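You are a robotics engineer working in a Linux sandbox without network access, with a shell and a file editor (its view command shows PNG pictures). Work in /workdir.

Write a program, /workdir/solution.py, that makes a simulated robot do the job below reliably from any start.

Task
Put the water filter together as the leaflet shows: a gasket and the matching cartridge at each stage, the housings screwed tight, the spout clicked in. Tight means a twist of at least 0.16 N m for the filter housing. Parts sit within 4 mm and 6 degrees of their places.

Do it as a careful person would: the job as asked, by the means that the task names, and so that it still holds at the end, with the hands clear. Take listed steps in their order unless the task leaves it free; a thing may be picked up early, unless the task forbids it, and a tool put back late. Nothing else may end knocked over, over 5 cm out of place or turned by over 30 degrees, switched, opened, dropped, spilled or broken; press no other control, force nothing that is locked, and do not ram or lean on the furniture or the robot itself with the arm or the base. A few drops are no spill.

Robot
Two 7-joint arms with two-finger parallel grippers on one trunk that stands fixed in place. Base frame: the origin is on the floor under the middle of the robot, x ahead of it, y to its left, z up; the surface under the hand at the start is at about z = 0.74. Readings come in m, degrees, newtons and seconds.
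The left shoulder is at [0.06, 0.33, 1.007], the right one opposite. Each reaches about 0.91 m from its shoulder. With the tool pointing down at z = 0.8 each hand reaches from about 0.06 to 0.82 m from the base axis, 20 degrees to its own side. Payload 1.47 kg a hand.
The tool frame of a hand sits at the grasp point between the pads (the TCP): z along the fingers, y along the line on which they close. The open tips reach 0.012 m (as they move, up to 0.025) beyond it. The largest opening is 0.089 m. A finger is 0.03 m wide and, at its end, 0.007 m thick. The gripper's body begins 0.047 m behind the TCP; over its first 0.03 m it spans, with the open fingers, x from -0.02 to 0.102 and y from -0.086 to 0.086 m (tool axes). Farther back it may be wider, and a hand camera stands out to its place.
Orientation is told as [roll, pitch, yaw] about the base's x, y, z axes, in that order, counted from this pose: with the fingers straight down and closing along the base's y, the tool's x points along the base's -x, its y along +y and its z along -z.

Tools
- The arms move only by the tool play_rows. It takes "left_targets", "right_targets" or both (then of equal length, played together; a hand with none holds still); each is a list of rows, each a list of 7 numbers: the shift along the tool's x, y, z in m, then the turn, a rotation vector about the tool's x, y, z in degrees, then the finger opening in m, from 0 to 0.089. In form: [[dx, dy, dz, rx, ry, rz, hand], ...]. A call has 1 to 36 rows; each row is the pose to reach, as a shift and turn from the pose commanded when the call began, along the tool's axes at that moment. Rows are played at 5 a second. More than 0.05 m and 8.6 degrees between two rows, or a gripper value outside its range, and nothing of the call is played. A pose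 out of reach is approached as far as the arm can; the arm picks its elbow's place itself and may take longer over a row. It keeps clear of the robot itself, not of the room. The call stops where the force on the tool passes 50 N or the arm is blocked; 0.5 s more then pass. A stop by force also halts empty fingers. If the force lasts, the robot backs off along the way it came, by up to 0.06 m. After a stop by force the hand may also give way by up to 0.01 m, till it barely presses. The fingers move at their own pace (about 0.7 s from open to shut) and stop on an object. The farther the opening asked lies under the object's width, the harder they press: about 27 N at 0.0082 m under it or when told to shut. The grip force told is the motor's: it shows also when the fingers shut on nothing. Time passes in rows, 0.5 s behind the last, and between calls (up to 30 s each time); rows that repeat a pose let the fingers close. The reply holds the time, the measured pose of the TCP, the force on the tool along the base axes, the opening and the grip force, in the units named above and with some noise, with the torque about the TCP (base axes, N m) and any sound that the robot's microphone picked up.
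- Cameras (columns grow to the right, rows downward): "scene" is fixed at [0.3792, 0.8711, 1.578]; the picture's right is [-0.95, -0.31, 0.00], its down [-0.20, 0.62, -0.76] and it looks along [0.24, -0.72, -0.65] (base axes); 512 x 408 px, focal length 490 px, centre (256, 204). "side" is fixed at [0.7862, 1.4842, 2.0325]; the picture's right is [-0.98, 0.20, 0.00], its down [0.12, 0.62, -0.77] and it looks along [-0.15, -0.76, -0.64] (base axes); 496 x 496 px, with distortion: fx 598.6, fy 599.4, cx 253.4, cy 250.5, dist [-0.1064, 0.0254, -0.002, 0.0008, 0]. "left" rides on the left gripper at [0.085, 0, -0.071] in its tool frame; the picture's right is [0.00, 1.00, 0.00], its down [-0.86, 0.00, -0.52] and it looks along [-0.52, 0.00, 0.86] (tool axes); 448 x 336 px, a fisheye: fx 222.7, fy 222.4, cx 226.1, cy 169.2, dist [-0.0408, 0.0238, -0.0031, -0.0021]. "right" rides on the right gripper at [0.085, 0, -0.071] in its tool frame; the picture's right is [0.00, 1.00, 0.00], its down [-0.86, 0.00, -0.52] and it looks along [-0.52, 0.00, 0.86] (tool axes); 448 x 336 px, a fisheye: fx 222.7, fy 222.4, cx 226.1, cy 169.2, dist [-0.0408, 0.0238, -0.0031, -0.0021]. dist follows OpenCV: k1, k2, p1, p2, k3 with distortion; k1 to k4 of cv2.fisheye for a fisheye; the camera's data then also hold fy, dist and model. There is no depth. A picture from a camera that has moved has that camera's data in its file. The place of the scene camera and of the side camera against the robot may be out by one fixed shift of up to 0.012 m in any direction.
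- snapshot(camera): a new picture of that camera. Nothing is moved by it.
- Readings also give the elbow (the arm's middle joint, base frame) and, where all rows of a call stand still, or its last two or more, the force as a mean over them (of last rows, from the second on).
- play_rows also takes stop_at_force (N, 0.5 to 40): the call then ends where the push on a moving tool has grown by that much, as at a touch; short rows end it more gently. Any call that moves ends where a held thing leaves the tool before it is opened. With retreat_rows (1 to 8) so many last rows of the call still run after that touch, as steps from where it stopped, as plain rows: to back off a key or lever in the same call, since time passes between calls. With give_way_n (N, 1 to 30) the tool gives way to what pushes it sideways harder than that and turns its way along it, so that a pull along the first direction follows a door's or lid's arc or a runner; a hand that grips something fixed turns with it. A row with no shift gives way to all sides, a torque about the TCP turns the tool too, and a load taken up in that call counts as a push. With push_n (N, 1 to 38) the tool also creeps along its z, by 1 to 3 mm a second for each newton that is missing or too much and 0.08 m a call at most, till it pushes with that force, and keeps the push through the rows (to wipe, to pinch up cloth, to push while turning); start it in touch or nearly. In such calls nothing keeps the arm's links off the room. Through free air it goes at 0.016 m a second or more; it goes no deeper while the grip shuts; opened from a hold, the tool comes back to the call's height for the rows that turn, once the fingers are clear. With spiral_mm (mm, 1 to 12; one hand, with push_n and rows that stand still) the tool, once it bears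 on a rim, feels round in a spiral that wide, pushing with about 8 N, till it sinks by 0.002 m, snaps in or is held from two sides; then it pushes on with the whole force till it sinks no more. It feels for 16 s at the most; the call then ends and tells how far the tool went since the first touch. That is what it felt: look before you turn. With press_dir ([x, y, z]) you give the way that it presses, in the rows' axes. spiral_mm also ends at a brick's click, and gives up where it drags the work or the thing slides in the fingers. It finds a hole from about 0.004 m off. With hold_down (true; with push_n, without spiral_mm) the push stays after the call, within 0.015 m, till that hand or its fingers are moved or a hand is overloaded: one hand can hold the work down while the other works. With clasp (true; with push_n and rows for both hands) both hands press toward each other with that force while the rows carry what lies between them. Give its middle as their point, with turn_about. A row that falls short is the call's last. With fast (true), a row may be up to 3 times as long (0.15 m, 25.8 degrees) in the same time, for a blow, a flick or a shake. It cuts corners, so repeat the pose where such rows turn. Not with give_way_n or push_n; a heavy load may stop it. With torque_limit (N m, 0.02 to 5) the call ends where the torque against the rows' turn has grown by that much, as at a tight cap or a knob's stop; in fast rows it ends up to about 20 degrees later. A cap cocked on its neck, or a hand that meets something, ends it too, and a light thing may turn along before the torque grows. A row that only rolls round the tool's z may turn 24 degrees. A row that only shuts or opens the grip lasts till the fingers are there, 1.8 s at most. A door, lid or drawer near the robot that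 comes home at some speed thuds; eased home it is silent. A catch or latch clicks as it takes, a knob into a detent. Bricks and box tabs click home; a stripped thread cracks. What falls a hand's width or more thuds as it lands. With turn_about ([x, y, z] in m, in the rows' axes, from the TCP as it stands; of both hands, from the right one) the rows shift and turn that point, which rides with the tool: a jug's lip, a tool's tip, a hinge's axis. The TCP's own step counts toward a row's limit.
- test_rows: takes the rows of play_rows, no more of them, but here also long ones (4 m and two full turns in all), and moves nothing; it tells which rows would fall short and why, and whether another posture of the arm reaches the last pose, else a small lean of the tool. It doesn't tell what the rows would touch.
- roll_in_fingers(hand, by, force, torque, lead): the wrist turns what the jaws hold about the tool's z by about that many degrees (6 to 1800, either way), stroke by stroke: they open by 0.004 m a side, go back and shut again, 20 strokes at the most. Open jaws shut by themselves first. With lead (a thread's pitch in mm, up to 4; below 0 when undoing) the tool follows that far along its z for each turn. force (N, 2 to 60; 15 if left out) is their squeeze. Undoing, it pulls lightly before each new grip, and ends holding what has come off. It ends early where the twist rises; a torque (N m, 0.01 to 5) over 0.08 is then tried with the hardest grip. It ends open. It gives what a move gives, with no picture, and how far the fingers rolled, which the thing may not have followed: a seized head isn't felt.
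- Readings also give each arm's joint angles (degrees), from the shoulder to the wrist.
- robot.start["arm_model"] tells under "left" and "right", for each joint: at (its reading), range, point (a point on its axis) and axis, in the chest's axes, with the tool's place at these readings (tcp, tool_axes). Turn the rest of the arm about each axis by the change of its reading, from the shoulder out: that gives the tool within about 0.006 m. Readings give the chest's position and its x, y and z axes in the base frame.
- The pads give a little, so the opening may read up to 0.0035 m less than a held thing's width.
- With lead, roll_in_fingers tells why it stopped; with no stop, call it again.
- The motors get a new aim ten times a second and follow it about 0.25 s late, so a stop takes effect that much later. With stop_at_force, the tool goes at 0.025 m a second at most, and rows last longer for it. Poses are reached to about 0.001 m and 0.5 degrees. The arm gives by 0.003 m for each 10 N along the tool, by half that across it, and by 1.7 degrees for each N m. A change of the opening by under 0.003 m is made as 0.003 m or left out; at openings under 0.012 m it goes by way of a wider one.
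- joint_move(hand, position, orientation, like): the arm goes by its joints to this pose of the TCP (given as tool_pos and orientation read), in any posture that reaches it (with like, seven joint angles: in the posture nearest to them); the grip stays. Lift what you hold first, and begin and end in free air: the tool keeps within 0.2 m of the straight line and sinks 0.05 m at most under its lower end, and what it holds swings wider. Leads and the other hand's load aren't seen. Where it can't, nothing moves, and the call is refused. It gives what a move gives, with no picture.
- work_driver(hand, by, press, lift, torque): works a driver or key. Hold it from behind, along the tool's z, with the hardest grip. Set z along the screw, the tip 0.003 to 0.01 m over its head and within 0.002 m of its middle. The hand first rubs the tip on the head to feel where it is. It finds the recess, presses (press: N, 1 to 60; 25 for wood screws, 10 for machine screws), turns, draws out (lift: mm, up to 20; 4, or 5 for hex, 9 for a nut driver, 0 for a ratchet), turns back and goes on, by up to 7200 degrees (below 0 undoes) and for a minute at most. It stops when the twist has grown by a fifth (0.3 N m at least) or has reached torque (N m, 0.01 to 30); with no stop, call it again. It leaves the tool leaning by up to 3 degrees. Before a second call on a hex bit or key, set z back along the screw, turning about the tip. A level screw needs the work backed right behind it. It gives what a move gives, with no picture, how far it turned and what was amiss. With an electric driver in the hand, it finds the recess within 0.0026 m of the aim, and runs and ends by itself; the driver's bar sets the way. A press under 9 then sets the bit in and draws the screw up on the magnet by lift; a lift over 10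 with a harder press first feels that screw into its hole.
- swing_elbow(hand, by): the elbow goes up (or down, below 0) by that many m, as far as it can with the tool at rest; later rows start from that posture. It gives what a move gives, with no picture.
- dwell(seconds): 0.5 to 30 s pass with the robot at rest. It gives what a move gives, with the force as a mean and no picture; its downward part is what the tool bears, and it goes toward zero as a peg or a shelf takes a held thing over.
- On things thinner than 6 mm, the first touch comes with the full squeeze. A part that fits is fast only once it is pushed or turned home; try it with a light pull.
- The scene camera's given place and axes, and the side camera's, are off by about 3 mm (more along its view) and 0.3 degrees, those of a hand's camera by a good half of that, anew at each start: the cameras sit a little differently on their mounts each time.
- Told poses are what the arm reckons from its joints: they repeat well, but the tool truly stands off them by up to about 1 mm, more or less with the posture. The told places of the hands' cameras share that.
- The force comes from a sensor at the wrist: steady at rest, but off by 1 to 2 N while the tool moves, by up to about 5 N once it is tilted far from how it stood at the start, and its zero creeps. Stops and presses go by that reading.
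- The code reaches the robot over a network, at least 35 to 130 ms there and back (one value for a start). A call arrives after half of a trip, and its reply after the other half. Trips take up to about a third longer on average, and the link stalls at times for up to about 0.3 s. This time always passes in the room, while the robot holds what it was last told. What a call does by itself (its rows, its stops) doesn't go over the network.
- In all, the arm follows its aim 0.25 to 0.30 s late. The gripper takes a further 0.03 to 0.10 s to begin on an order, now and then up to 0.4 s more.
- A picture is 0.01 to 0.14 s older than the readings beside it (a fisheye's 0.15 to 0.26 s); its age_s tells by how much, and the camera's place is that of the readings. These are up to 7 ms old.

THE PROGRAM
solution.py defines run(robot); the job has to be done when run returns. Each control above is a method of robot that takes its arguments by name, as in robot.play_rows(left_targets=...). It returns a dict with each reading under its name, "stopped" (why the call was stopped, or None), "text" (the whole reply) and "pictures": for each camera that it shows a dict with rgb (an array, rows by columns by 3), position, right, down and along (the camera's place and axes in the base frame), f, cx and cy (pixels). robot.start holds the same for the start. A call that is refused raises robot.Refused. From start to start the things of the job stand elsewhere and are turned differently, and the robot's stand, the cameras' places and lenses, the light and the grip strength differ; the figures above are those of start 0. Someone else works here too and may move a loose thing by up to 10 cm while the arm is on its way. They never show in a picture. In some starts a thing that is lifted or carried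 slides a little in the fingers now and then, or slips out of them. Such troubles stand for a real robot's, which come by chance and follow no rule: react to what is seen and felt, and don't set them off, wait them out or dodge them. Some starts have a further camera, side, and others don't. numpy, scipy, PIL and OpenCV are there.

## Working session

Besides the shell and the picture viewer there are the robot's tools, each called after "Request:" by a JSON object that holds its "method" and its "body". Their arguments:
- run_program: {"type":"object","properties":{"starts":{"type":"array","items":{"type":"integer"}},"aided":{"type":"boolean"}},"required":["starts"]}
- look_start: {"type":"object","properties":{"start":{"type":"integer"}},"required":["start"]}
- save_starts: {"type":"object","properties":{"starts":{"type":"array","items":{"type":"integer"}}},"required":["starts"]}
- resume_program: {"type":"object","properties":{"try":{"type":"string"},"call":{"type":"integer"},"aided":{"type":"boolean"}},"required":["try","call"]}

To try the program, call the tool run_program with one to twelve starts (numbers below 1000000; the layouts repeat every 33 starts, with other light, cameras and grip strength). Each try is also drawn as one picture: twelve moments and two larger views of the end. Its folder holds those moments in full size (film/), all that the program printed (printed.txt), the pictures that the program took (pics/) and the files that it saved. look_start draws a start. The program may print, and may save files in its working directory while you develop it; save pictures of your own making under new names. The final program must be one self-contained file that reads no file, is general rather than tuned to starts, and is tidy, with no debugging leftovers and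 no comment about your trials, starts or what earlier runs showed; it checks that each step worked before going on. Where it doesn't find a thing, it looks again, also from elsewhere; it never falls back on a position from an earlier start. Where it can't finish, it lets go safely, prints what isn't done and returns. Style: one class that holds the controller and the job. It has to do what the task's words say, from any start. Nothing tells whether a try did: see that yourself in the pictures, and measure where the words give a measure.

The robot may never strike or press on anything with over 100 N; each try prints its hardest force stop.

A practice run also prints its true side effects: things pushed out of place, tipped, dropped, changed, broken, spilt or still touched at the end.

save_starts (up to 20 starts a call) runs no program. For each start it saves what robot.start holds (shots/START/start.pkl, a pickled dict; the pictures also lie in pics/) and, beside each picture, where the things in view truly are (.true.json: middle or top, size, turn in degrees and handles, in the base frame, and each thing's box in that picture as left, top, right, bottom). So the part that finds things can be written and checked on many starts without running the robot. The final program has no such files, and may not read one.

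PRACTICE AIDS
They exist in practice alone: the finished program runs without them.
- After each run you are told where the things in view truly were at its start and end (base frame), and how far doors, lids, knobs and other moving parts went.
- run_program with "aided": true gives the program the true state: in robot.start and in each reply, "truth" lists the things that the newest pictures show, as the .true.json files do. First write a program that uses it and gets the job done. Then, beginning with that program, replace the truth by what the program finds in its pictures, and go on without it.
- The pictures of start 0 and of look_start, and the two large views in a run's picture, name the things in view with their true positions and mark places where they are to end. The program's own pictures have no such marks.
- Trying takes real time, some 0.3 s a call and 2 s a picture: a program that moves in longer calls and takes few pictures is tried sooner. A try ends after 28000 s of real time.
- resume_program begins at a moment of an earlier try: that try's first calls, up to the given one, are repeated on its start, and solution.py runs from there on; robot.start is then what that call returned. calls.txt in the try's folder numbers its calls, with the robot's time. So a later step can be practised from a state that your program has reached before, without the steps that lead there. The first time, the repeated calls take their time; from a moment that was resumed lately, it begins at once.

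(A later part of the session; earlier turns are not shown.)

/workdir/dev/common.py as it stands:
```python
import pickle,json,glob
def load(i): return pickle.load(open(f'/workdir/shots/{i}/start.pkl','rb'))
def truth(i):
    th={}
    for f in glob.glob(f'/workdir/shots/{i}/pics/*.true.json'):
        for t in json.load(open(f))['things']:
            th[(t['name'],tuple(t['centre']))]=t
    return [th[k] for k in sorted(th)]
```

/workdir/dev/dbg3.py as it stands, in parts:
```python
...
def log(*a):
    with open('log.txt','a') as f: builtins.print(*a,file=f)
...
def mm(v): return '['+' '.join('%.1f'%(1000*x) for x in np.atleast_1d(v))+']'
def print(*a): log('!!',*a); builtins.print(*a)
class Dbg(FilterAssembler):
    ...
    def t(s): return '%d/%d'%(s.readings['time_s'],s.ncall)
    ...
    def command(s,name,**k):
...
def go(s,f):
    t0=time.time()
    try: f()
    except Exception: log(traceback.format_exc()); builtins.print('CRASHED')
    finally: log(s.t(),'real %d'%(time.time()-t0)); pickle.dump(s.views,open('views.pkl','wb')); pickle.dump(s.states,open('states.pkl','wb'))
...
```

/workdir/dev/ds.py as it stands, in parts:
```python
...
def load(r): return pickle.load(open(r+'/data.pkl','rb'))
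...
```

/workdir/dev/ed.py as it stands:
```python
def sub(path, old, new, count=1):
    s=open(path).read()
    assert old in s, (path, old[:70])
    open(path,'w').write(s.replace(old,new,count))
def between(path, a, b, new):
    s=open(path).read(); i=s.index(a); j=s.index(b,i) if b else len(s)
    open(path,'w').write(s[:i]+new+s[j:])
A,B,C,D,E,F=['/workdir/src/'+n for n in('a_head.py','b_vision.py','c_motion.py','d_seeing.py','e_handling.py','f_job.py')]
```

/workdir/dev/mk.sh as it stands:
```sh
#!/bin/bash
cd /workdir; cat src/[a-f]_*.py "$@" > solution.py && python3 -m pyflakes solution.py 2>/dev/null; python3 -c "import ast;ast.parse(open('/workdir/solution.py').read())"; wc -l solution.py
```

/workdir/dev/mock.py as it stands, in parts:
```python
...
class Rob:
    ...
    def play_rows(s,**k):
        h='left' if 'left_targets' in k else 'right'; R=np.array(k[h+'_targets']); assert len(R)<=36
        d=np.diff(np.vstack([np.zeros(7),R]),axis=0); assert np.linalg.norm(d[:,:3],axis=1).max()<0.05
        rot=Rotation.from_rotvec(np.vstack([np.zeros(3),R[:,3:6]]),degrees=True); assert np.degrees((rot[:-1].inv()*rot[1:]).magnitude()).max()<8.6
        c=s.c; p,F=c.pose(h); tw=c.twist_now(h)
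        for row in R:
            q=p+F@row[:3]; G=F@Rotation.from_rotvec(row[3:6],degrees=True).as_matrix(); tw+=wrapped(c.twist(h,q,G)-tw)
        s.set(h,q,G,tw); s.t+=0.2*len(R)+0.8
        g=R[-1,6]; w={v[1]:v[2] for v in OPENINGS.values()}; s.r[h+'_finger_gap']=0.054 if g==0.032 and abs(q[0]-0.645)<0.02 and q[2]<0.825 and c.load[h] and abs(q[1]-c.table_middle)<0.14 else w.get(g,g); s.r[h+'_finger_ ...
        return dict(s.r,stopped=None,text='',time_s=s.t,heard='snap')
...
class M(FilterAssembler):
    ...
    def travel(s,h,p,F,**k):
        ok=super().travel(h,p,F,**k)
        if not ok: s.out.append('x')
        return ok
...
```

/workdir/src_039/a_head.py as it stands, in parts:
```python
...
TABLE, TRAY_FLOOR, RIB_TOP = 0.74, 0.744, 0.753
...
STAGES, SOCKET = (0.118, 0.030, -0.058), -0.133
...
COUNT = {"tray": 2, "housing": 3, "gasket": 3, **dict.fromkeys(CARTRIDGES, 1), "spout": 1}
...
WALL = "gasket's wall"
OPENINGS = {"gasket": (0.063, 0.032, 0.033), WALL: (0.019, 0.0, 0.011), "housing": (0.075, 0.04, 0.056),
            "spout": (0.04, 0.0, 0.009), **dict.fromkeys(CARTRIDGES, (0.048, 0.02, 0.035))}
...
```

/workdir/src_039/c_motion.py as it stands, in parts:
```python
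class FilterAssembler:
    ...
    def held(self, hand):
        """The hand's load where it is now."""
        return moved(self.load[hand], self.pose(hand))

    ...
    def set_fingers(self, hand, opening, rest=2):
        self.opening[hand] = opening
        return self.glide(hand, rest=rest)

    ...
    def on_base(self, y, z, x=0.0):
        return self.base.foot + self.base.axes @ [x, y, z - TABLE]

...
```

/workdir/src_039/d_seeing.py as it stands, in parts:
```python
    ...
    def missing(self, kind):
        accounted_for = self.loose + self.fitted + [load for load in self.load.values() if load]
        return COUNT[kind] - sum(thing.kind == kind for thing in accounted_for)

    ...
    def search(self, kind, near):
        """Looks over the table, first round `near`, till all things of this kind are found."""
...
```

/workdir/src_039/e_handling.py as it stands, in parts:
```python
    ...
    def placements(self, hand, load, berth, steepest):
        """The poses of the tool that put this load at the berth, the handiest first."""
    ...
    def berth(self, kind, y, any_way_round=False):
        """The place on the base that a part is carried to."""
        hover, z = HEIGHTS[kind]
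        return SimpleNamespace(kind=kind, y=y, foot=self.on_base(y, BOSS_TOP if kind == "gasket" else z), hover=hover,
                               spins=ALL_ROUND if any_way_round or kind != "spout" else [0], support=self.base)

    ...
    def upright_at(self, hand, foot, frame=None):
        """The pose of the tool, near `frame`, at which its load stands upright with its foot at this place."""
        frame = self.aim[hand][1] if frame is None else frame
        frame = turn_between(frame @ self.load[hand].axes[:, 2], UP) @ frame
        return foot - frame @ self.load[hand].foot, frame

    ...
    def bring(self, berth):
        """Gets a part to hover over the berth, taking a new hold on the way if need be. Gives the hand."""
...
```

Request:
{"method": "resume_program", "body": {"try": "039_start228", "call": 103, "aided": true}}

```text
start 228: the program ran to its end; ended at 137 s after 3 calls; force stops 0; side effects: purifier tray a is still touched; purifier seal1 is still touched; picture: runs/041_start228/film.png
truly, at the start (base frame, m): rubber gasket middle [0.667, 0.439, 0.755], turned -92.0 degrees; sediment cartridge middle [0.749, 0.349, 0.791], turned -92.0 degrees; rubber gasket middle [0.665, 0.351, 0.755], turned -92.0 degrees; carbon cartridge middle [0.746, 0.261, 0.791], turned -92.0 degrees; rubber gasket middle [0.662, 0.263, 0.755], turned -92.0 degrees; mineral cartridge middle [0.772, 0.457, 0.791], turned 129.0 degrees; filter housing middle [0.717, -0.29, 0.773], turned -60.0 degrees; filter housing middle [0.744, -0.378, 0.804], turned -80.0 degrees; filter housing middle [0.712, -0.47, 0.773], turned -13.0 degrees; gooseneck spout middle [0.628, -0.354, 0.837], turned -80.0 degrees; filter base middle [0.645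, -0.012, 0.772], turned -90.0 degrees
truly, at the end (base frame, m): rubber gasket middle [0.668, 0.44, 0.755], turned -92.0 degrees; sediment cartridge middle [0.749, 0.35, 0.791], turned -92.0 degrees; rubber gasket middle [0.665, 0.352, 0.755], turned -92.0 degrees; carbon cartridge middle [0.746, 0.262, 0.791], turned -92.0 degrees; rubber gasket middle [0.644, -0.07, 0.775], turned -105.0 degrees; mineral cartridge middle [0.772, 0.458, 0.791], turned 129.0 degrees; filter housing middle [0.717, -0.29, 0.773], turned -60.0 degrees; filter housing middle [0.744, -0.378, 0.804], turned -80.0 degrees; filter housing middle [0.712, -0.47, 0.773], turned -13.0 degrees; gooseneck spout middle [0.628, -0.354, 0.837], turned -80.0 degrees; parts tray middle [0.707, 0.351, 0.746], turned -92.0 degrees; filter base middle [0.645, -0.012, 0.772], turned -90.0 degrees
left [0.6643, 0.3521, 0.7706] [-0.2, 0.0, -1.9] 0.0301 18.4 [-1.1, -0.9, 1.6]
right [0.3602, -0.42, 1.0398] [-0.2, 0.2, -117.7] 0.0887 0.1 [-0.4, -0.1, -0.3]
None
[('rubber gas', [0.668, 0.44, 0.755], 0), ('rubber gas', [0.664, 0.352, 0.755], 0), ('rubber gas', [0.644, -0.07, 0.775], 0), ('filter hou', [0.717, -0.29, 0.773], 90), ('filter hou', [0.744, -0.378, 0.804], 0), ('filter hou', [0.712, -0.47, 0.773], 90)]
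[('rubber gas', [0.668, 0.44, 0.755], 0), ('rubber gas', [0.664, 0.352, 0.755], 0), ('rubber gas', [0.644, -0.07, 0.775], 0), ('filter hou', [0.717, -0.29, 0.773], 90), ('filter hou', [0.744, -0.378, 0.804], 0), ('filter hou', [0.712, -0.47, 0.773], 90)]
0.0301 17.8
```

```bash
cd /workdir && grep -h "grip [a-z]* gasket lean" runs/02[5-9]_*/log.txt runs/03[018]_*/log.txt runs/040_*/log.txt | awk '{print $10, $11}' | sort | awk '{k=sprintf("%.3f",$1); n[k]++; f[k]+=$2; if($2>m[k])m[k]=$2; if(!(k in l)||$2<l[k])l[k]=$2} END{for(k in n) print k,n[k],f[k]/n[k],l[k],m[k]}' | sort; cd runs/039_start228; awk '$2>1090 && $2<1290 {printf "%s:%s:%s ", $1,$2,substr($4,1,4)} END{print ""}' calls.txt; ls pics | grep png | awk -F_ '$1>690 && $1<860' | sort -n | tr '\n' ' '
```

```text
0.030 1 4.3 4.3 4.3
0.031 9 3.31111 2.7 3.9
0.032 10 2.75 0.4 4.6
0.033 121 2.36942 1.8 3.3
0.034 3 3.1 2.8 3.5
0.038 1 16.1 16.1 16.1
0.057 1 27.9 27.9 27.9
783:1091.5:join 784:1091.6:test 785:1096.2:play 786:1100.8:play 787:1101.9:play 788:1102.0:snap 789:1102.1:test 790:1104.1:play 791:1104.1:snap 792:1104.2:test 793:1106.2:play 794:1106.3:snap 795:1107.2:test 796:1110.4:play 797:1110.5:test 798:1115.8:play 799:1120.4:play 800:1121.6:play 801:1121.6:snap 802:1121.8:test 803:1123.7:play 804:1123.8:snap 805:1123.9:test 806:1125.8:play 807:1125.9:snap 808:1126.8:test 809:1129.5:play 810:1129.6:test 811:1133.8:play 812:1133.8:snap 813:1133.9:test 814:1135.9:play 815:1136.0:snap 816:1136.1:test 817:1138.1:play 818:1138.1:snap 819:1140.0:test 820:1143.2:play 821:1143.3:snap 822:1143.4:test 823:1145.2:play 824:1145.2:snap 825:1145.3:test 826:1147.3:play 827:1147.4:snap 828:1147.5:test 829:1149.4:play 830:1149.5:snap 831:1150.4:test 832:1153.4:play 833:1153.5:test 834:1157.6:play 835:1157.7:snap 836:1157.8:test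 837:1159.6:play 838:1159.6:snap 839:1159.8:test 840:1161.7:play 841:1161.8:snap 842:1161.9:test 843:1163.9:play 844:1163.9:snap 845:1165.1:test 846:1168.4:play 847:1168.5:test 848:1173.3:play 849:1174.2:play 850:1174.3:snap 851:1175.7:play 852:1178.9:join 853:1179.0:test 854:1181.5:play 855:1181.5:snap 856:1181.7:test 857:1183.6:play 858:1183.7:snap 859:1183.8:test 860:1185.8:play 861:1185.9:snap 862:1188.7:test 863:1191.4:play 864:1191.5:test 865:1195.4:play 866:1195.5:snap 867:1195.6:test 868:1197.6:play 869:1197.6:snap 870:1197.8:test 871:1199.1:play 872:1200.3:play 873:1201.5:play 874:1202.7:play 875:1205.0:play 876:1206.8:play 877:1208.0:play 878:1208.1:test 879:1210.0:play 880:1213.9:play 881:1215.5:play 882:1215.5:snap 883:1215.7:test 884:1218.9:play 885:1219.8:play 886:1219.9:snap 887:1221.2:play 888:1222.3:play 889:1223.5:play 890:1224.7:play 891:1229.5:play 892:1233.0:play 893:1234.6:play 894:1236.5:play 895:1236.6:snap 896:1236.7:test 897:1241.3:play 898:1243.0:play 899:1243.1:snap 900:1244.5:play 901:1245.7:play 902:1246.9:play 903:1248.0:play 904:1250.4:play 905:1252.4:play 
692_left.png 706_left.png 710_left.png 716_left.png 719_left.png 731_left.png 734_left.png 739_right.png 742_right.png 745_right.png 750_left.png 753_left.png 756_left.png 761_right.png 764_right.png 767_right.png 771_right.png 774_right.png 777_right.png 780_right.png 785_left.png 788_left.png 791_left.png 794_left.png 800_right.png 805_right.png 808_right.png 811_right.png 814_right.png 818_right.png 828_right.png 831_left.png 844_right.png 847_right.png 850_right.png 858_left.png 
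```

```bash
cd /workdir/runs/039_start228; awk '$2>440 && $2<600 {printf "%s:%s:%s ", $1,$2,substr($4,1,4)} END{print ""}' calls.txt; ls pics | grep png | awk -F_ '$1>330 && $1<460' | sort -n | tr '\n' ' '; cat > /workdir/dev/pm.py <<'E'
import sys,glob,cv2,numpy as np
run,lo,hi=sys.argv[1],int(sys.argv[2]),int(sys.argv[3]); n=int(sys.argv[4]) if len(sys.argv)>4 else 4
F=sorted((int(f.split('/')[-1].split('_')[0]),f) for f in glob.glob(f'/workdir/runs/{run}/pics/*.png')); F=[f for i,f in F if lo<=i<=hi]
I=[]
for f in F:
    im=cv2.resize(cv2.imread(f),(448,336)); cv2.putText(im,f.split('/')[-1],(5,18),0,0.6,(0,255,255),2); I.append(im)
while len(I)%n: I.append(0*I[0])
cv2.imwrite('/workdir/view/v1.png',np.vstack([np.hstack(I[i:i+n]) for i in range(0,len(I),n)]))
E
python3 /workdir/dev/pm.py 039_start228 345 420
```

```text
330:440.1:test 331:441.7:play 332:443.3:dwel 333:443.4:test 334:445.1:play 335:445.2:snap 336:445.3:test 337:449.9:play 338:454.3:play 339:454.3:snap 340:454.6:test 341:457.6:play 342:457.6:test 343:462.4:play 344:463.8:play 345:463.9:snap 346:464.0:test 347:466.0:play 348:466.1:snap 349:466.2:test 350:468.2:play 351:468.4:snap 352:469.4:test 353:472.7:play 354:472.8:test 355:475.4:play 356:475.5:snap 357:475.6:test 358:477.6:play 359:477.6:snap 360:477.7:test 361:479.7:play 362:479.8:snap 363:480.8:test 364:483.5:play 365:483.6:test 366:487.8:play 367:487.9:snap 368:489.0:play 369:492.2:join 370:492.2:test 371:494.6:play 372:494.7:snap 373:494.8:test 374:496.8:play 375:496.8:snap 376:498.4:test 377:501.6:play 378:501.6:snap 379:501.7:test 380:503.5:play 381:503.6:snap 382:503.7:test 383:505.7:play 384:505.8:snap 385:505.9:test 386:507.9:play 387:507.9:snap 388:509.0:test 389:512.8:play 390:512.8:test 391:517.0:play 392:517.1:snap 393:517.2:test 394:519.0:play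 395:519.0:snap 396:519.2:test 397:521.2:play 398:521.2:snap 399:521.4:test 400:523.4:play 401:523.4:snap 402:525.1:test 403:527.8:play 404:527.9:test 405:532.9:play 406:533.9:play 407:533.9:snap 408:534.1:test 409:536.6:play 410:536.6:snap 411:536.8:test 412:538.8:play 413:538.8:snap 414:538.9:test 415:540.9:play 416:541.0:snap 417:543.6:test 418:548.4:play 419:550.4:play 420:550.4:snap 421:550.5:test 422:551.7:play 423:551.8:snap 424:551.9:test 425:553.3:play 426:554.5:play 427:555.6:play 428:556.8:play 429:559.2:play 430:561.2:play 431:562.3:play 432:562.6:test 433:571.0:play 434:572.0:play 435:572.0:snap 436:572.3:test 437:577.0:play 438:577.1:snap 439:577.2:test 440:579.8:play 441:581.9:play 442:584.3:play 443:586.1:play 444:587.9:play 445:590.2:play 446:594.2:join 447:594.2:test 448:598.8:play 
339_right.png 343_right.png 353_left.png 356_left.png 369_left.png 376_left.png 380_left.png 386_right.png 389_right.png 393_right.png 398_left.png 401_left.png 404_left.png 409_right.png 415_right.png 418_right.png 421_right.png 424_right.png 427_right.png 430_right.png 435_left.png 438_left.png 442_left.png 445_left.png 451_right.png 454_right.png 457_right.png 
```

View /workdir/view/v1.png

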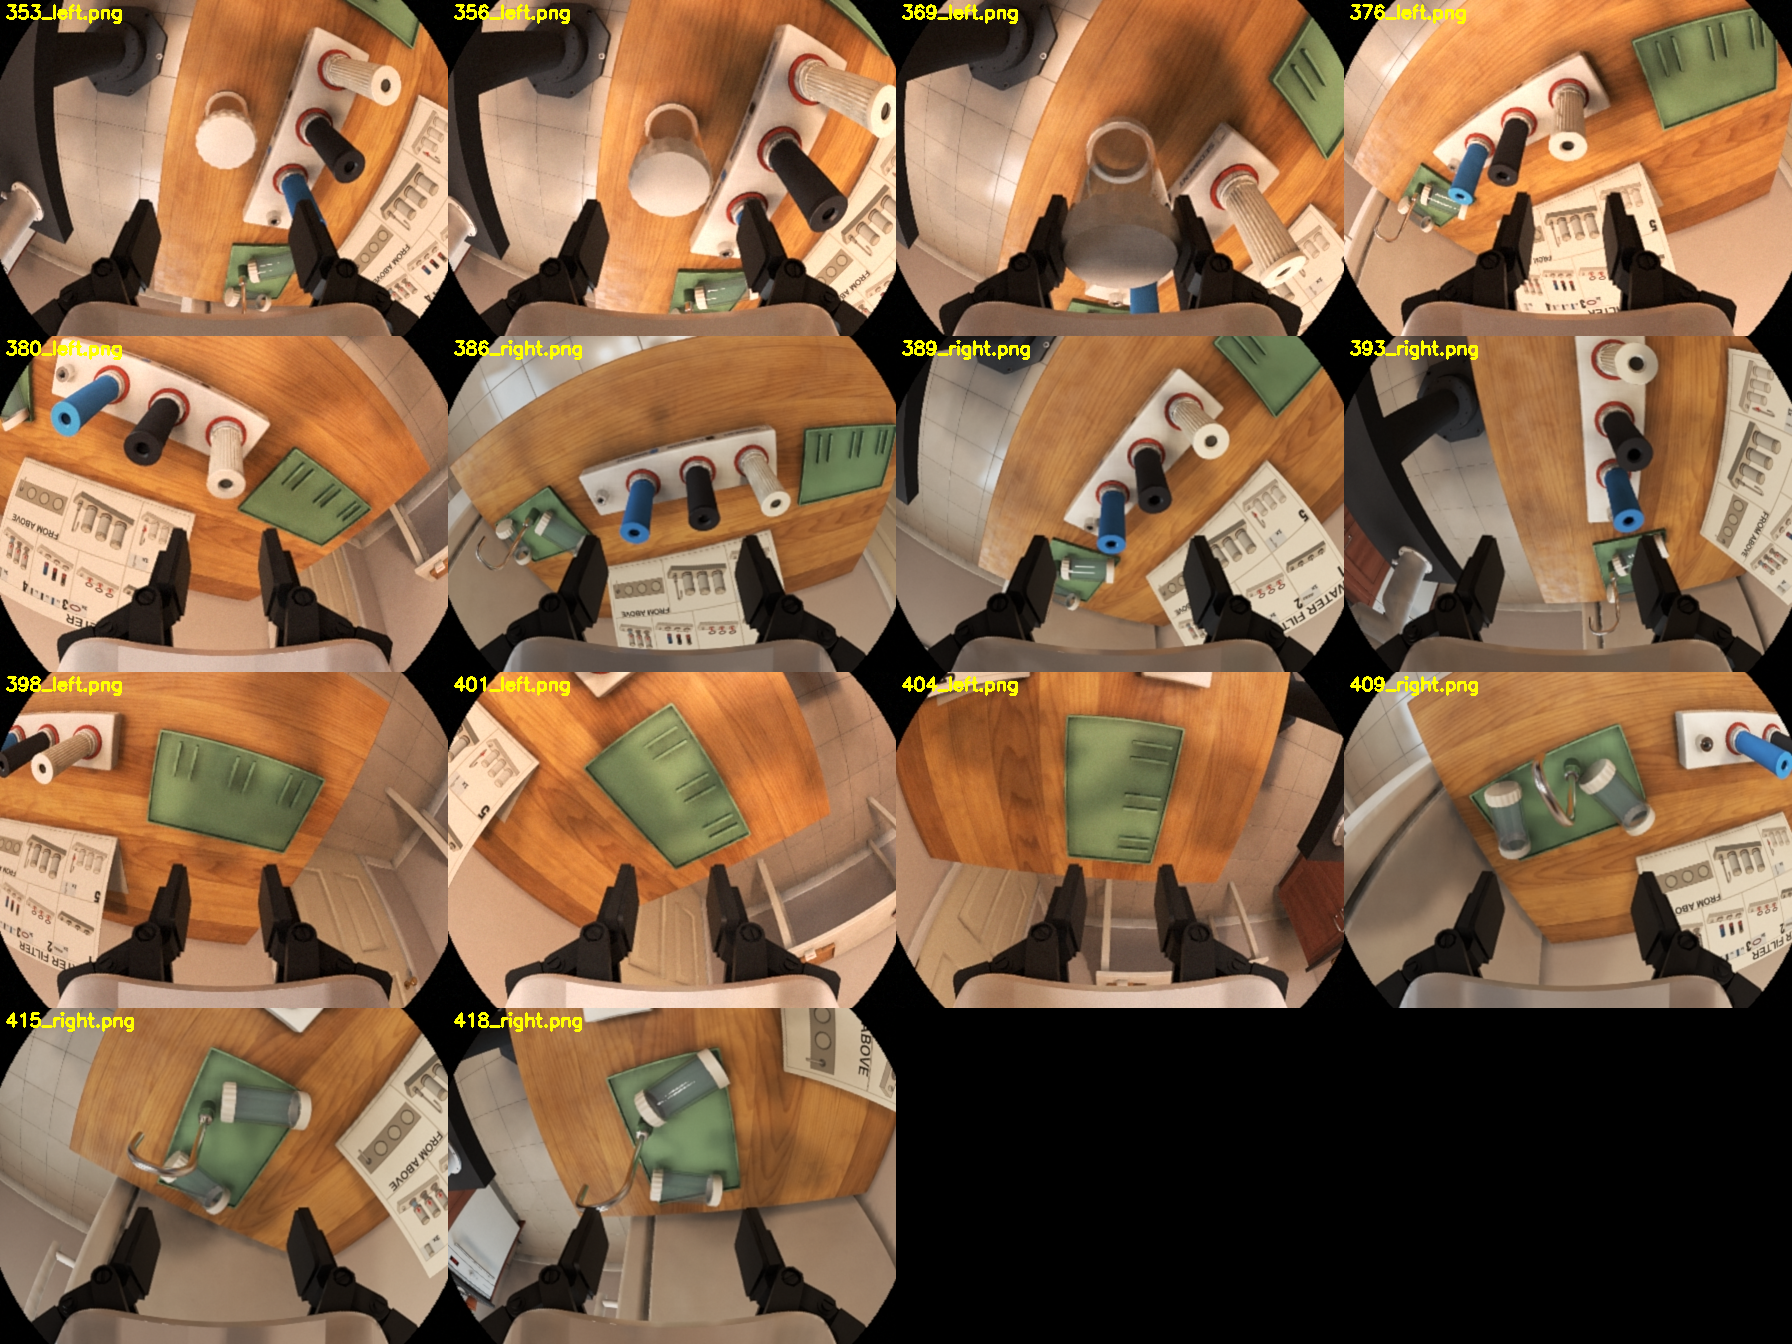

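```bash
cd /workdir && for f in runs/02[3-9]_*/log.txt runs/03[01]_*/log.txt runs/040_*/log.txt; do python3 - "$f" <<'E'
import sys,re
L=open(sys.argv[1]).read().split('\n')
last=-9
for i,l in enumerate(L):
    if l.startswith('!!') and ('slipped' in l or 'left the tool' in l) and i-last>3:
        last=i
        prev=[x.strip() for x in L[max(0,i-12):i] if re.search('grip |lower to|base OK|STOP|heard',x)][-3:]
        kind=re.search(r'grip \w+ (\w+)',' '.join(x for x in L[:i] if ' grip ' in x).split(' grip ')[-1].join(['grip ','']))
        kind=kind.group(1)
        nxt=[x for x in L[i:i+80] if kind+' OK' in x and ' OK 3' in x or kind+' OK 2' in x][-1:] 
        print(sys.argv[1][5:-8],kind,'|',' ; '.join(re.sub(r'lean.*|F \[.*|ev .*|; the comm.*','',p)[:70] for p in prev),'=>',nxt[0].split('sc ')[1][5:70] if nxt else None)
E
done
```

```text
024_start140 gasket | 208/156 grip left gasket  ; 209/157 play_rows STOP stopped in row 3 (left hand): the held thing le => None
025_start129 gasket | 157/115 lower to [783.3] got [645.5 16.9 783.1]  ; 181/130 grip left gasket  ; 182/131 play_rows STOP stopped in row 3 (left hand): the held thing le => None
026_start120 carbon | 248/183 lower to [779.0] got [644.9 -71.2 787.5]  ; 266/199 grip left carbon  ; 273/202 play_rows STOP stopped in row 23 (left hand): the held thing l => [516.2 -3.0 787.5] err [-0.8 1.0 0.5] tilt 0.0/0
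026_start29 housing | 480/295 roll_in_fingers STOP the twist at the wrist rose to the torque ; 500/311 grip right housing  ; 503/314 play_rows STOP stopped in row 5 (right hand): the held thing l => [739.0 -361.0 804.5] err [1.0 0.0 0.5] tilt 0.0/0
027_start0 spout | 101/72 grip right spout  ; 108/77 play_rows ['heard: thud'] ; 110/78 dwell ['heard: thud'] => [837.6 7.2 836.5] err [554.1 212.2 808.3] tilt 2.6/105 yaw -45.7/
027_start10 spout | 109/74 grip right spout  => [571.8 -564.8 836.5] err [-52.8 -310.7 -6.4] tilt 1.8/17 yaw 94.9
027_start12 spout | 268/194 grip right spout  => [611.8 -615.5 836.6] err [25.6 -212.3 82.8] tilt 1.7/96 yaw 112.7
027_start17 spout | 95/71 grip right spout  ; v22 base OK 1  => [616.7 -667.9 836.6] err [94.0 -486.0 69.8] tilt 1.8/105 yaw 111.
027_start6 spout | 96/72 grip right spout  ; v22 base OK 1  => [571.5 -563.8 836.5] err [34.9 -486.7 68.7] tilt 1.6/105 yaw 95.0
027_start8 spout | 106/74 grip right spout  => [789.3 537.9 836.4] err [65.0 661.6 64.5] tilt 1.9/106 yaw -132.1
028_start0 spout | 102/72 grip right spout  ; v21 base OK 1  => [643.9 -145.3 868.4] err [1.9 1.7 0.3] tilt 1.2/2 yaw 0.0/3.0
028_start10 spout | 108/74 grip right spout  => [621.4 -236.7 756.6] err [2.1 -1.4 2.4] tilt 90.0/96 yaw 66.3/245
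028_start12 spout | 94/72 grip right spout  => [588.0 -286.5 752.7] err [-0.3 0.2 -0.5] tilt 95.4/96 yaw -97.5/8
028_start17 spout | 98/73 grip right spout  ; v21 base OK 1  => [550.4 -148.3 767.7] err [0.8 -0.2 2.7] tilt 103.5/104 yaw -131.2
028_start6 spout | 95/70 grip right spout  ; v21 base OK 1  => None
028_start8 spout | 103/74 grip right spout  => [603.4 -130.6 751.6] err [-0.4 0.2 -1.0] tilt 94.2/96 yaw -106.9/
029_start10 spout | 107/74 grip right spout  => [652.5 -286.2 849.8] err [-1.1 -0.0 0.2] tilt 15.8/16 yaw -9.0/-8
029_start12 spout | 93/72 grip right spout  => [597.4 -398.8 750.9] err [-1.6 -2.5 -3.1] tilt 91.1/95 yaw 98.3/-
029_start12 spout | 147/106 grip right spout  ; 149/107 play_rows STOP stopped in row 7 (right hand): the held thing l => [597.4 -398.8 750.9] err [-1.6 -2.5 -3.1] tilt 91.1/95 yaw 98.3/-
029_start14 spout | 99/71 grip right spout  ; v21 base OK 1  => [538.8 -54.6 751.9] err [1.1 -0.8 3.9] tilt 93.6/92 yaw -143.1/38
029_start140 spout | 94/72 grip right spout  ; v21 base OK 1  => None
029_start17 spout | 96/73 grip right spout  ; v21 base OK 1  => None
029_start41 spout | 93/72 grip right spout  => [608.8 -141.9 757.2] err [-0.0 0.3 2.1] tilt 90.0/96 yaw 73.7/252
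029_start45 spout | 105/74 grip right spout  ; v21 base OK 1  => None
029_start83 spout | 104/75 grip right spout  => [620.8 -341.7 754.5] err [0.8 0.4 1.5] tilt 95.6/95 yaw -104.5/38
030_start14 spout | 104/74 grip right spout  ; v21 base OK 1  => [548.8 -85.4 767.5] err [-0.4 -1.5 0.1] tilt 103.8/105 yaw 64.1/2
030_start140 spout | 88/69 grip right spout  ; v21 base OK 1  => [642.9 -45.8 867.5] err [0.9 -4.9 -1.4] tilt 1.8/2 yaw 0.3/-9.0
030_start17 spout | 95/73 grip right spout  ; v21 base OK 1  => [549.6 -183.2 767.7] err [0.7 -0.4 -0.8] tilt 105.0/106 yaw -96.5
030_start45 spout | 103/74 grip right spout  ; v21 base OK 1  => [543.3 -126.4 767.5] err [0.1 -1.0 -0.1] tilt 105.8/105 yaw -102.
031_start154 gasket | 129/87 lower to [783.1] got [644.2 -73.8 787.5]  ; v25 base OK 1  ; 173/120 grip left gasket  => [642.2 16.4 784.8] err [0.2 -1.6 0.8] tilt 13.7/19
031_start154 gasket | 240/169 grip left gasket  ; v39 base OK 1  ; 254/179 play_rows STOP stopped in row 9 (left hand): the held thing le => [642.2 16.4 784.8] err [0.2 -1.6 0.8] tilt 13.7/19
031_start154 carbon | 369/262 lower to [779.0] got [646.1 -71.7 790.5]  ; 383/275 grip left carbon  ; 388/278 play_rows STOP stopped in row 16 (left hand): the held thing l => [519.6 218.0 787.5] err [-0.4 0.0 0.5] tilt 0.0/0
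031_start154 housing | 929/558 grip right housing  ; 934/562 lower to [726.0] got [528.2 -76.2 776.8]  ; 935/563 play_rows STOP stopped in row 2 (right hand): the held thing l => [521.7 -84.8 800.5] err [0.7 1.2 0.5] tilt 0.0/0
031_start157 sediment | 284/205 lower to [779.0] got [644.7 18.6 787.2]  ; 302/221 grip left sediment  ; 307/224 play_rows STOP stopped in row 12 (left hand): the held thing l => [554.1 319.1 787.5] err [0.1 0.1 0.5] tilt 0.0/0
031_start158 mineral | 197/149 lower to [782.7] got [646.1 106.3 782.8]  ; 215/165 grip left mineral  ; 218/168 play_rows STOP stopped in row 10 (left hand): the held thing l => [565.2 343.0 760.0] err [0.2 -1.0 2.0] tilt 91.0/90
031_start164 carbon | 240/178 lower to [779.0] got [645.9 -120.1 787.1]  ; 257/194 grip left carbon  ; 261/197 play_rows STOP stopped in row 9 (left hand): the held thing le => [553.6 151.4 756.9] err [1.6 0.4 -1.1] tilt 88.5/90
031_start178 gasket | 95/69 grip left gasket  => [504.7 -116.6 742.0] err [-0.3 2.4 0.0] tilt 0.0/180
031_start178 gasket | 95/69 grip left gasket  ; 135/102 grip right gasket  ; 136/103 play_rows STOP stopped in row 3 (right hand): the held thing l => [504.7 -116.6 742.0] err [-0.3 2.4 0.0] tilt 0.0/180
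031_start178 gasket | 135/102 grip right gasket  ; 136/103 play_rows STOP stopped in row 3 (right hand): the held thing l ; 166/133 grip right gasket  => [504.7 -116.6 742.0] err [-0.3 2.4 0.0] tilt 0.0/180
031_start178 gasket | 197/164 play_rows STOP stopped in row 1 (right hand): the force on the ; 197/164 grip right gasket  ; 225/193 grip right gasket  => [504.7 -116.6 742.0] err [-0.3 2.4 0.0] tilt 0.0/180
031_start178 gasket | 225/193 grip right gasket  ; 253/221 grip right gasket  ; 254/222 play_rows STOP stopped in row 3 (right hand): the held thing l => [504.7 -116.6 742.0] err [-0.3 2.4 0.0] tilt 0.0/180
031_start178 gasket | 254/222 play_rows STOP stopped in row 3 (right hand): the held thing l ; 284/252 grip right gasket  ; 285/253 play_rows STOP stopped in row 3 (right hand): the held thing l => [504.7 -116.6 742.0] err [-0.3 2.4 0.0] tilt 0.0/180
031_start178 gasket | 284/252 grip right gasket  ; 285/253 play_rows STOP stopped in row 3 (right hand): the held thing l ; 312/280 grip right gasket  => None
040_start203 carbon | 254/182 lower to [779.0] got [645.8 -69.5 786.9]  ; 272/198 grip left carbon  ; 275/201 play_rows STOP stopped in row 9 (left hand): the held thing le => [563.8 195.4 756.9] err [0.8 1.4 -1.1] tilt 88.8/90
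040_start226 mineral | v35 base OK 1  ; 233/173 grip left mineral  ; 241/176 play_rows STOP stopped in row 31 (left hand): the held thing l => [500.7 -156.8 758.4] err [0.7 2.2 0.4] tilt 90.0/90
040_start226 carbon | 360/272 lower to [779.0] got [645.0 -69.2 786.8]  ; 380/289 grip left carbon  ; 386/292 play_rows STOP stopped in row 21 (left hand): the held thing l => [519.0 42.2 787.5] err [-1.0 0.2 0.5] tilt 0.0/0
040_start226 sediment | 452/340 lower to [779.0] got [645.4 17.5 786.8]  ; 471/356 grip left sediment  ; 476/359 play_rows STOP stopped in row 15 (left hand): the held thing l => [518.0 303.9 787.5] err [1.0 -1.1 0.5] tilt 0.0/0Traceback (most recent call last):
  File "<stdin>", line 11, in <module>
IndexError: list index out of range
Traceback (most recent call last):
  File "<stdin>", line 11, in <module>
IndexError: list index out of range
Traceback (most recent call last):
  File "<stdin>", line 11, in <module>
IndexError: list index out of range
Traceback (most recent call last):
  File "<stdin>", line 11, in <module>
IndexError: list index out of range
Traceback (most recent call last):
  File "<stdin>", line 11, in <module>
IndexError: list index out of range
Traceback (most recent call last):
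  File "<stdin>", line 11, in <module>
IndexError: list index out of range
Traceback (most recent call last):
  File "<stdin>", line 11, in <module>
IndexError: list index out of range
Traceback (most recent call last):
  File "<stdin>", line 11, in <module>
IndexError: list index out of range
Traceback (most recent call last):
  File "<stdin>", line 11, in <module>
IndexError: list index out of range
Traceback (most recent call last):
  File "<stdin>", line 11, in <module>
IndexError: list index out of range
Traceback (most recent call last):
  File "<stdin>", line 11, in <module>
IndexError: list index out of range
Traceback (most recent call last):
  File "<stdin>", line 11, in <module>
IndexError: list index out of range
Traceback (most recent call last):
  File "<stdin>", line 11, in <module>
IndexError: list index out of range
Traceback (most recent call last):
  File "<stdin>", line 11, in <module>
IndexError: list index out of range
```

```bash
cd /workdir && python3 - <<'E'
import sys; sys.path.insert(0,'dev')
from ed import *
sub(A,'"gasket": (0.063, 0.032, 0.033)','"gasket": (0.063, 0.0335, 0.034)')
s=open('dev/mock.py').read().replace('g==0.032','g==0.0335'); open('dev/mock.py','w').write(s)
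E
cat > dev/x5.py <<'E'

class X(Dbg):
    n=0; armed=False
    def hover(s,hand,berth,*a):
        if berth.kind=='housing':
            s.n+=1; seed=int(abs(s.robot.start['pictures']['left']['f']*1e3)); rng=np.random.default_rng(seed+s.n)
            c='BCDEBA'[(s.n+seed)%6]; y=STAGES[0]; h=TABLE+rng.uniform(0.07,0.18)
            p={'A':s.on_base(y,h,-0.12),'B':s.on_base(y,h,-0.087),'C':s.on_base(y,0.91,-rng.uniform(0.02,0.075)),
               'D':s.on_base(y+0.09,h),'E':s.on_base(y+rng.uniform(0.02,0.075),0.91)}[c]
            for _,frame in s.placements(hand,s.load[hand],berth,32)[:4]:
                if s.travel(hand,*s.upright_at(hand,p,frame)): break
            else: return False
            at=s.held(hand).foot; s.last_seen=at; s.load[hand]=None; s.set_fingers(hand,0.066); s.command('dwell',seconds=4.0)
            T=s.robot.snapshot(camera='scene').get('truth',[]); s.ncall+=1
            log('   DROP',c,mm(at),'->',[(t['name'][:3],mm(t['centre']),t['tilt']) for t in T if 'housing' in t['name'] and t['centre'][1]>s.table_middle-0.2 or 'cartr' in t['name'] and (t['tilt']>3 or abs(t['centre'][2]-0.835)>0.003)])
            raise RuntimeError('dropped')
        return super().hover(hand,berth,*a)
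    def search(s,kind,near):
        super().search(kind,near)
        if s.missing(kind): log('   LOST'); COUNT[kind]-=s.missing(kind)
    def play(s):
        if COUNT['housing'] and s.readings['time_s']<2000: s.bring(s.berth('housing',STAGES[0]))
    def steps(s): S=super().steps(); return S[:1]+S[4:7]+[('a',s.play),('b',s.play)]
def print(*a): log('!!',*a)
def run(robot):
    s=X(robot); go(s,s.assemble)
E
dev/mk.sh dev/dbg3.py dev/x5.py
```

```text
1661 solution.py
```

Request:
{"method": "run_program", "body": {"starts": [0,6,10,12,14,17], "aided": true}}

```text
start 0: the program ran to its end; ended at 931 s after 653 calls; force stops 0; side effects: purifier jar0 on the floor; purifier jar1 was dropped, not set down; purifier jar0 was dropped, not set down; purifier jar2 was dropped, not set down; picture: runs/042_start0/film.png
truly, at the start (base frame, m): rubber gasket middle [0.667, 0.41, 0.755], turned -85.0 degrees; sediment cartridge middle [0.775, 0.302, 0.791], turned 160.0 degrees; rubber gasket middle [0.675, 0.322, 0.755], turned -85.0 degrees; carbon cartridge middle [0.767, 0.243, 0.791], turned -85.0 degrees; rubber gasket middle [0.684, 0.235, 0.755], turned -85.0 degrees; mineral cartridge middle [0.756, 0.437, 0.791], turned -18.0 degrees; filter housing middle [0.745, -0.277, 0.804], turned -84.0 degrees; filter housing middle [0.754, -0.364, 0.804], turned -84.0 degrees; filter housing middle [0.689, -0.474, 0.804], turned -34.0 degrees; gooseneck spout middle [0.64, -0.332, 0.837], turned -84.0 degrees; filter base middle [0.645, -0.012, 0.772], turned -90.0 degrees; parts tray middle [0.724, -0.367, 0.759], turned -84.0 degrees
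truly, at the end (base frame, m): rubber gasket middle [0.667, 0.41, 0.755], turned -85.0 degrees; sediment cartridge middle [0.645, 0.106, 0.835], turned 148.0 degrees; rubber gasket middle [0.675, 0.322, 0.755], turned -85.0 degrees; carbon cartridge middle [0.645, 0.018, 0.835], turned -106.0 degrees; rubber gasket middle [0.684, 0.235, 0.755], turned -85.0 degrees; mineral cartridge middle [0.645, -0.071, 0.835], turned -60.0 degrees; filter housing middle [0.425, -0.012, 0.029], turned 122.0 degrees; filter housing middle [0.555, 0.154, 0.786], turned -142.0 degrees; filter housing middle [0.634, 0.213, 0.783], turned 21.0 degrees; gooseneck spout middle [0.64, -0.332, 0.837], turned -84.0 degrees
truly, parts that move: tall freezer door turns from 0 (shut) to 112 (open) degrees: 0 at the start, 0 to 0 on the way, 0 at the end

start 6: the program ran to its end; ended at 1085 s after 803 calls; force stops 0; side effects: purifier jar1 on the floor; purifier jar0 was dropped, not set down; purifier jar2 was dropped, not set down; picture: runs/042_start6/film.png
truly, at the start (base frame, m): rubber gasket middle [0.688, 0.406, 0.755], turned -92.0 degrees; sediment cartridge middle [0.769, 0.316, 0.791], turned -92.0 degrees; rubber gasket middle [0.685, 0.318, 0.755], turned -92.0 degrees; carbon cartridge middle [0.766, 0.228, 0.791], turned -92.0 degrees; rubber gasket middle [0.682, 0.23, 0.755], turned -92.0 degrees; mineral cartridge middle [0.772, 0.404, 0.791], turned -92.0 degrees; filter housing middle [0.76, -0.264, 0.804], turned -96.0 degrees; filter housing middle [0.769, -0.361, 0.804], turned -74.0 degrees; filter housing middle [0.743, -0.44, 0.804], turned -96.0 degrees; gooseneck spout middle [0.646, -0.298, 0.837], turned -95.0 degrees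; filter base middle [0.645, -0.012, 0.772], turned -90.0 degrees
truly, at the end (base frame, m): rubber gasket middle [0.688, 0.407, 0.755], turned -92.0 degrees; sediment cartridge middle [0.645, 0.106, 0.835], turned -120.0 degrees; rubber gasket middle [0.685, 0.319, 0.755], turned -92.0 degrees; carbon cartridge middle [0.646, 0.018, 0.835], turned -93.0 degrees; rubber gasket middle [0.682, 0.231, 0.755], turned -92.0 degrees; mineral cartridge middle [0.646, -0.07, 0.835], turned -135.0 degrees; filter housing middle [0.451, 0.156, 0.768], turned -169.0 degrees; filter housing middle [0.526, 0.051, 0.029], turned -23.0 degrees; filter housing middle [0.595, 0.199, 0.786], turned -177.0 degrees; gooseneck spout middle [0.646, -0.298, 0.837], turned -95.0 degrees

start 10: the program ran to its end; ended at 1383 s after 1015 calls; force stops 0; side effects: purifier jar0 on the floor; purifier jar1 on the floor; purifier jar2 was dropped, not set down; purifier jar0 was dropped, not set down; picture: runs/042_start10/film.png
truly, at the start (base frame, m): rubber gasket middle [0.668, 0.416, 0.755], turned -94.0 degrees; sediment cartridge middle [0.732, 0.338, 0.791], turned 84.0 degrees; rubber gasket middle [0.663, 0.328, 0.755], turned -94.0 degrees; carbon cartridge middle [0.741, 0.235, 0.791], turned -94.0 degrees; rubber gasket middle [0.657, 0.24, 0.755], turned -94.0 degrees; mineral cartridge middle [0.752, 0.411, 0.791], turned -94.0 degrees; filter housing middle [0.759, -0.251, 0.804], turned -97.0 degrees; filter housing middle [0.757, -0.349, 0.804], turned 82.0 degrees; filter housing middle [0.739, -0.426, 0.804], turned -97.0 degrees; gooseneck spout middle [0.645, -0.282, 0.837], turned -97.0 degrees
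truly, at the end (base frame, m): rubber gasket middle [0.668, 0.416, 0.755], turned -94.0 degrees; sediment cartridge middle [0.646, 0.102, 0.836], turned 57.0 degrees; rubber gasket middle [0.663, 0.328, 0.755], turned -94.0 degrees; carbon cartridge middle [0.645, 0.019, 0.835], turned -116.0 degrees; rubber gasket middle [0.655, 0.207, 0.772], turned 94.0 degrees; mineral cartridge middle [0.645, -0.069, 0.835], turned 135.0 degrees; filter housing middle [-0.25, 0.46, 0.029], turned 86.0 degrees; filter housing middle [0.478, 0.166, 0.029], turned 12.0 degrees; filter housing middle [0.637, 0.167, 0.807], turned 47.0 degrees; gooseneck spout middle [0.645, -0.282, 0.837], turned -97.0 degrees

start 12: the program ran to its end; ended at 1187 s after 932 calls; force stops 0; side effects: purifier jar1 on the floor; picture: runs/042_start12/film.png
truly, at the start (base frame, m): rubber gasket middle [0.67, 0.37, 0.755], turned -92.0 degrees; sediment cartridge middle [0.732, 0.303, 0.791], turned 145.0 degrees; rubber gasket middle [0.667, 0.282, 0.755], turned -92.0 degrees; carbon cartridge middle [0.751, 0.214, 0.791], turned 136.0 degrees; rubber gasket middle [0.663, 0.195, 0.755], turned -92.0 degrees; mineral cartridge middle [0.764, 0.383, 0.791], turned -87.0 degrees; filter housing middle [0.745, -0.293, 0.804], turned -179.0 degrees; filter housing middle [0.735, -0.391, 0.804], turned -90.0 degrees; filter housing middle [0.735, -0.479, 0.804], turned -90.0 degrees; gooseneck spout middle [0.625, -0.347, 0.837], turned -90.0 degrees; filter base middle [0.645, -0.062, 0.772], turned -90.0 degrees
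truly, at the end (base frame, m): rubber gasket middle [0.67, 0.371, 0.755], turned -92.0 degrees; sediment cartridge middle [0.645, 0.056, 0.835], turned 136.0 degrees; rubber gasket middle [0.667, 0.283, 0.755], turned -92.0 degrees; carbon cartridge middle [0.645, -0.031, 0.835], turned 125.0 degrees; rubber gasket middle [0.663, 0.195, 0.755], turned -92.0 degrees; mineral cartridge middle [0.646, -0.12, 0.835], turned -128.0 degrees; filter housing middle [0.667, 0.119, 0.806], turned 92.0 degrees; filter housing middle [0.141, 0.308, 0.029], turned -89.0 degrees; filter housing middle [0.557, 0.064, 0.787], turned -93.0 degrees; gooseneck spout middle [0.625, -0.347, 0.837], turned -90.0 degrees

start 14: the program ran to its end; ended at 1109 s after 899 calls; force stops 0; side effects: purifier jar0 on the floor; purifier jar1 on the floor; picture: runs/042_start14/film.png
truly, at the start (base frame, m): rubber gasket middle [0.667, 0.399, 0.755], turned -90.0 degrees; sediment cartridge middle [0.735, 0.311, 0.791], turned -172.0 degrees; rubber gasket middle [0.667, 0.311, 0.755], turned -90.0 degrees; carbon cartridge middle [0.75, 0.222, 0.791], turned -90.0 degrees; rubber gasket middle [0.666, 0.223, 0.755], turned -90.0 degrees; mineral cartridge middle [0.751, 0.398, 0.791], turned -90.0 degrees; filter housing middle [0.747, -0.231, 0.804], turned -124.0 degrees; filter housing middle [0.756, -0.334, 0.804], turned -85.0 degrees; filter housing middle [0.764, -0.421, 0.804], turned -85.0 degrees; gooseneck spout middle [0.642, -0.3, 0.837], turned -85.0 degrees
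truly, at the end (base frame, m): rubber gasket middle [0.668, 0.399, 0.755], turned -90.0 degrees; sediment cartridge middle [0.645, 0.106, 0.835], turned 178.0 degrees; rubber gasket middle [0.668, 0.311, 0.755], turned -90.0 degrees; carbon cartridge middle [0.646, 0.018, 0.835], turned -104.0 degrees; rubber gasket middle [0.668, 0.223, 0.755], turned -90.0 degrees; mineral cartridge middle [0.646, -0.07, 0.835], turned -142.0 degrees; filter housing middle [0.545, -0.043, 0.029], turned -142.0 degrees; filter housing middle [-0.097, 0.403, 0.029], turned -112.0 degrees; filter housing middle [0.548, 0.016, 0.785], turned 54.0 degrees; gooseneck spout middle [0.642, -0.3, 0.837], turned -85.0 degrees

start 17: the program ran to its end; ended at 1218 s after 914 calls; force stops 0; side effects: purifier jar0 on the floor; picture: runs/042_start17/film.png
truly, at the start (base frame, m): rubber gasket middle [0.663, 0.304, 0.755], turned -90.0 degrees; sediment cartridge middle [0.728, 0.213, 0.791], turned 10.0 degrees; rubber gasket middle [0.663, 0.216, 0.755], turned -90.0 degrees; carbon cartridge middle [0.747, 0.128, 0.791], turned -90.0 degrees; rubber gasket middle [0.663, 0.128, 0.755], turned -90.0 degrees; mineral cartridge middle [0.732, 0.274, 0.791], turned -4.0 degrees; filter housing middle [0.756, -0.365, 0.804], turned -95.0 degrees; filter housing middle [0.749, -0.453, 0.804], turned -95.0 degrees; filter housing middle [0.741, -0.541, 0.804], turned -95.0 degrees; gooseneck spout middle [0.643, -0.4, 0.837], turned -95.0 degrees; parts tray middle [0.705, 0.216, 0.746], turned -90.0 degrees; filter base middle [0.645, -0.112, 0.772], turned -90.0 degrees
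truly, at the end (base frame, m): rubber gasket middle [0.663, 0.305, 0.755], turned -90.0 degrees; sediment cartridge middle [0.645, 0.007, 0.835], turned -2.0 degrees; rubber gasket middle [0.663, 0.217, 0.755], turned -90.0 degrees; carbon cartridge middle [0.645, -0.081, 0.835], turned -120.0 degrees; rubber gasket middle [0.677, 0.139, 0.753], turned -87.0 degrees; mineral cartridge middle [0.645, -0.17, 0.835], turned -78.0 degrees; filter housing middle [0.183, 0.401, 0.029], turned 70.0 degrees; filter housing middle [0.455, 0.065, 0.768], turned -105.0 degrees; filter housing middle [0.55, 0.013, 0.785], turned 138.0 degrees; gooseneck spout middle [0.643, -0.4, 0.837], turned -95.0 degrees
```

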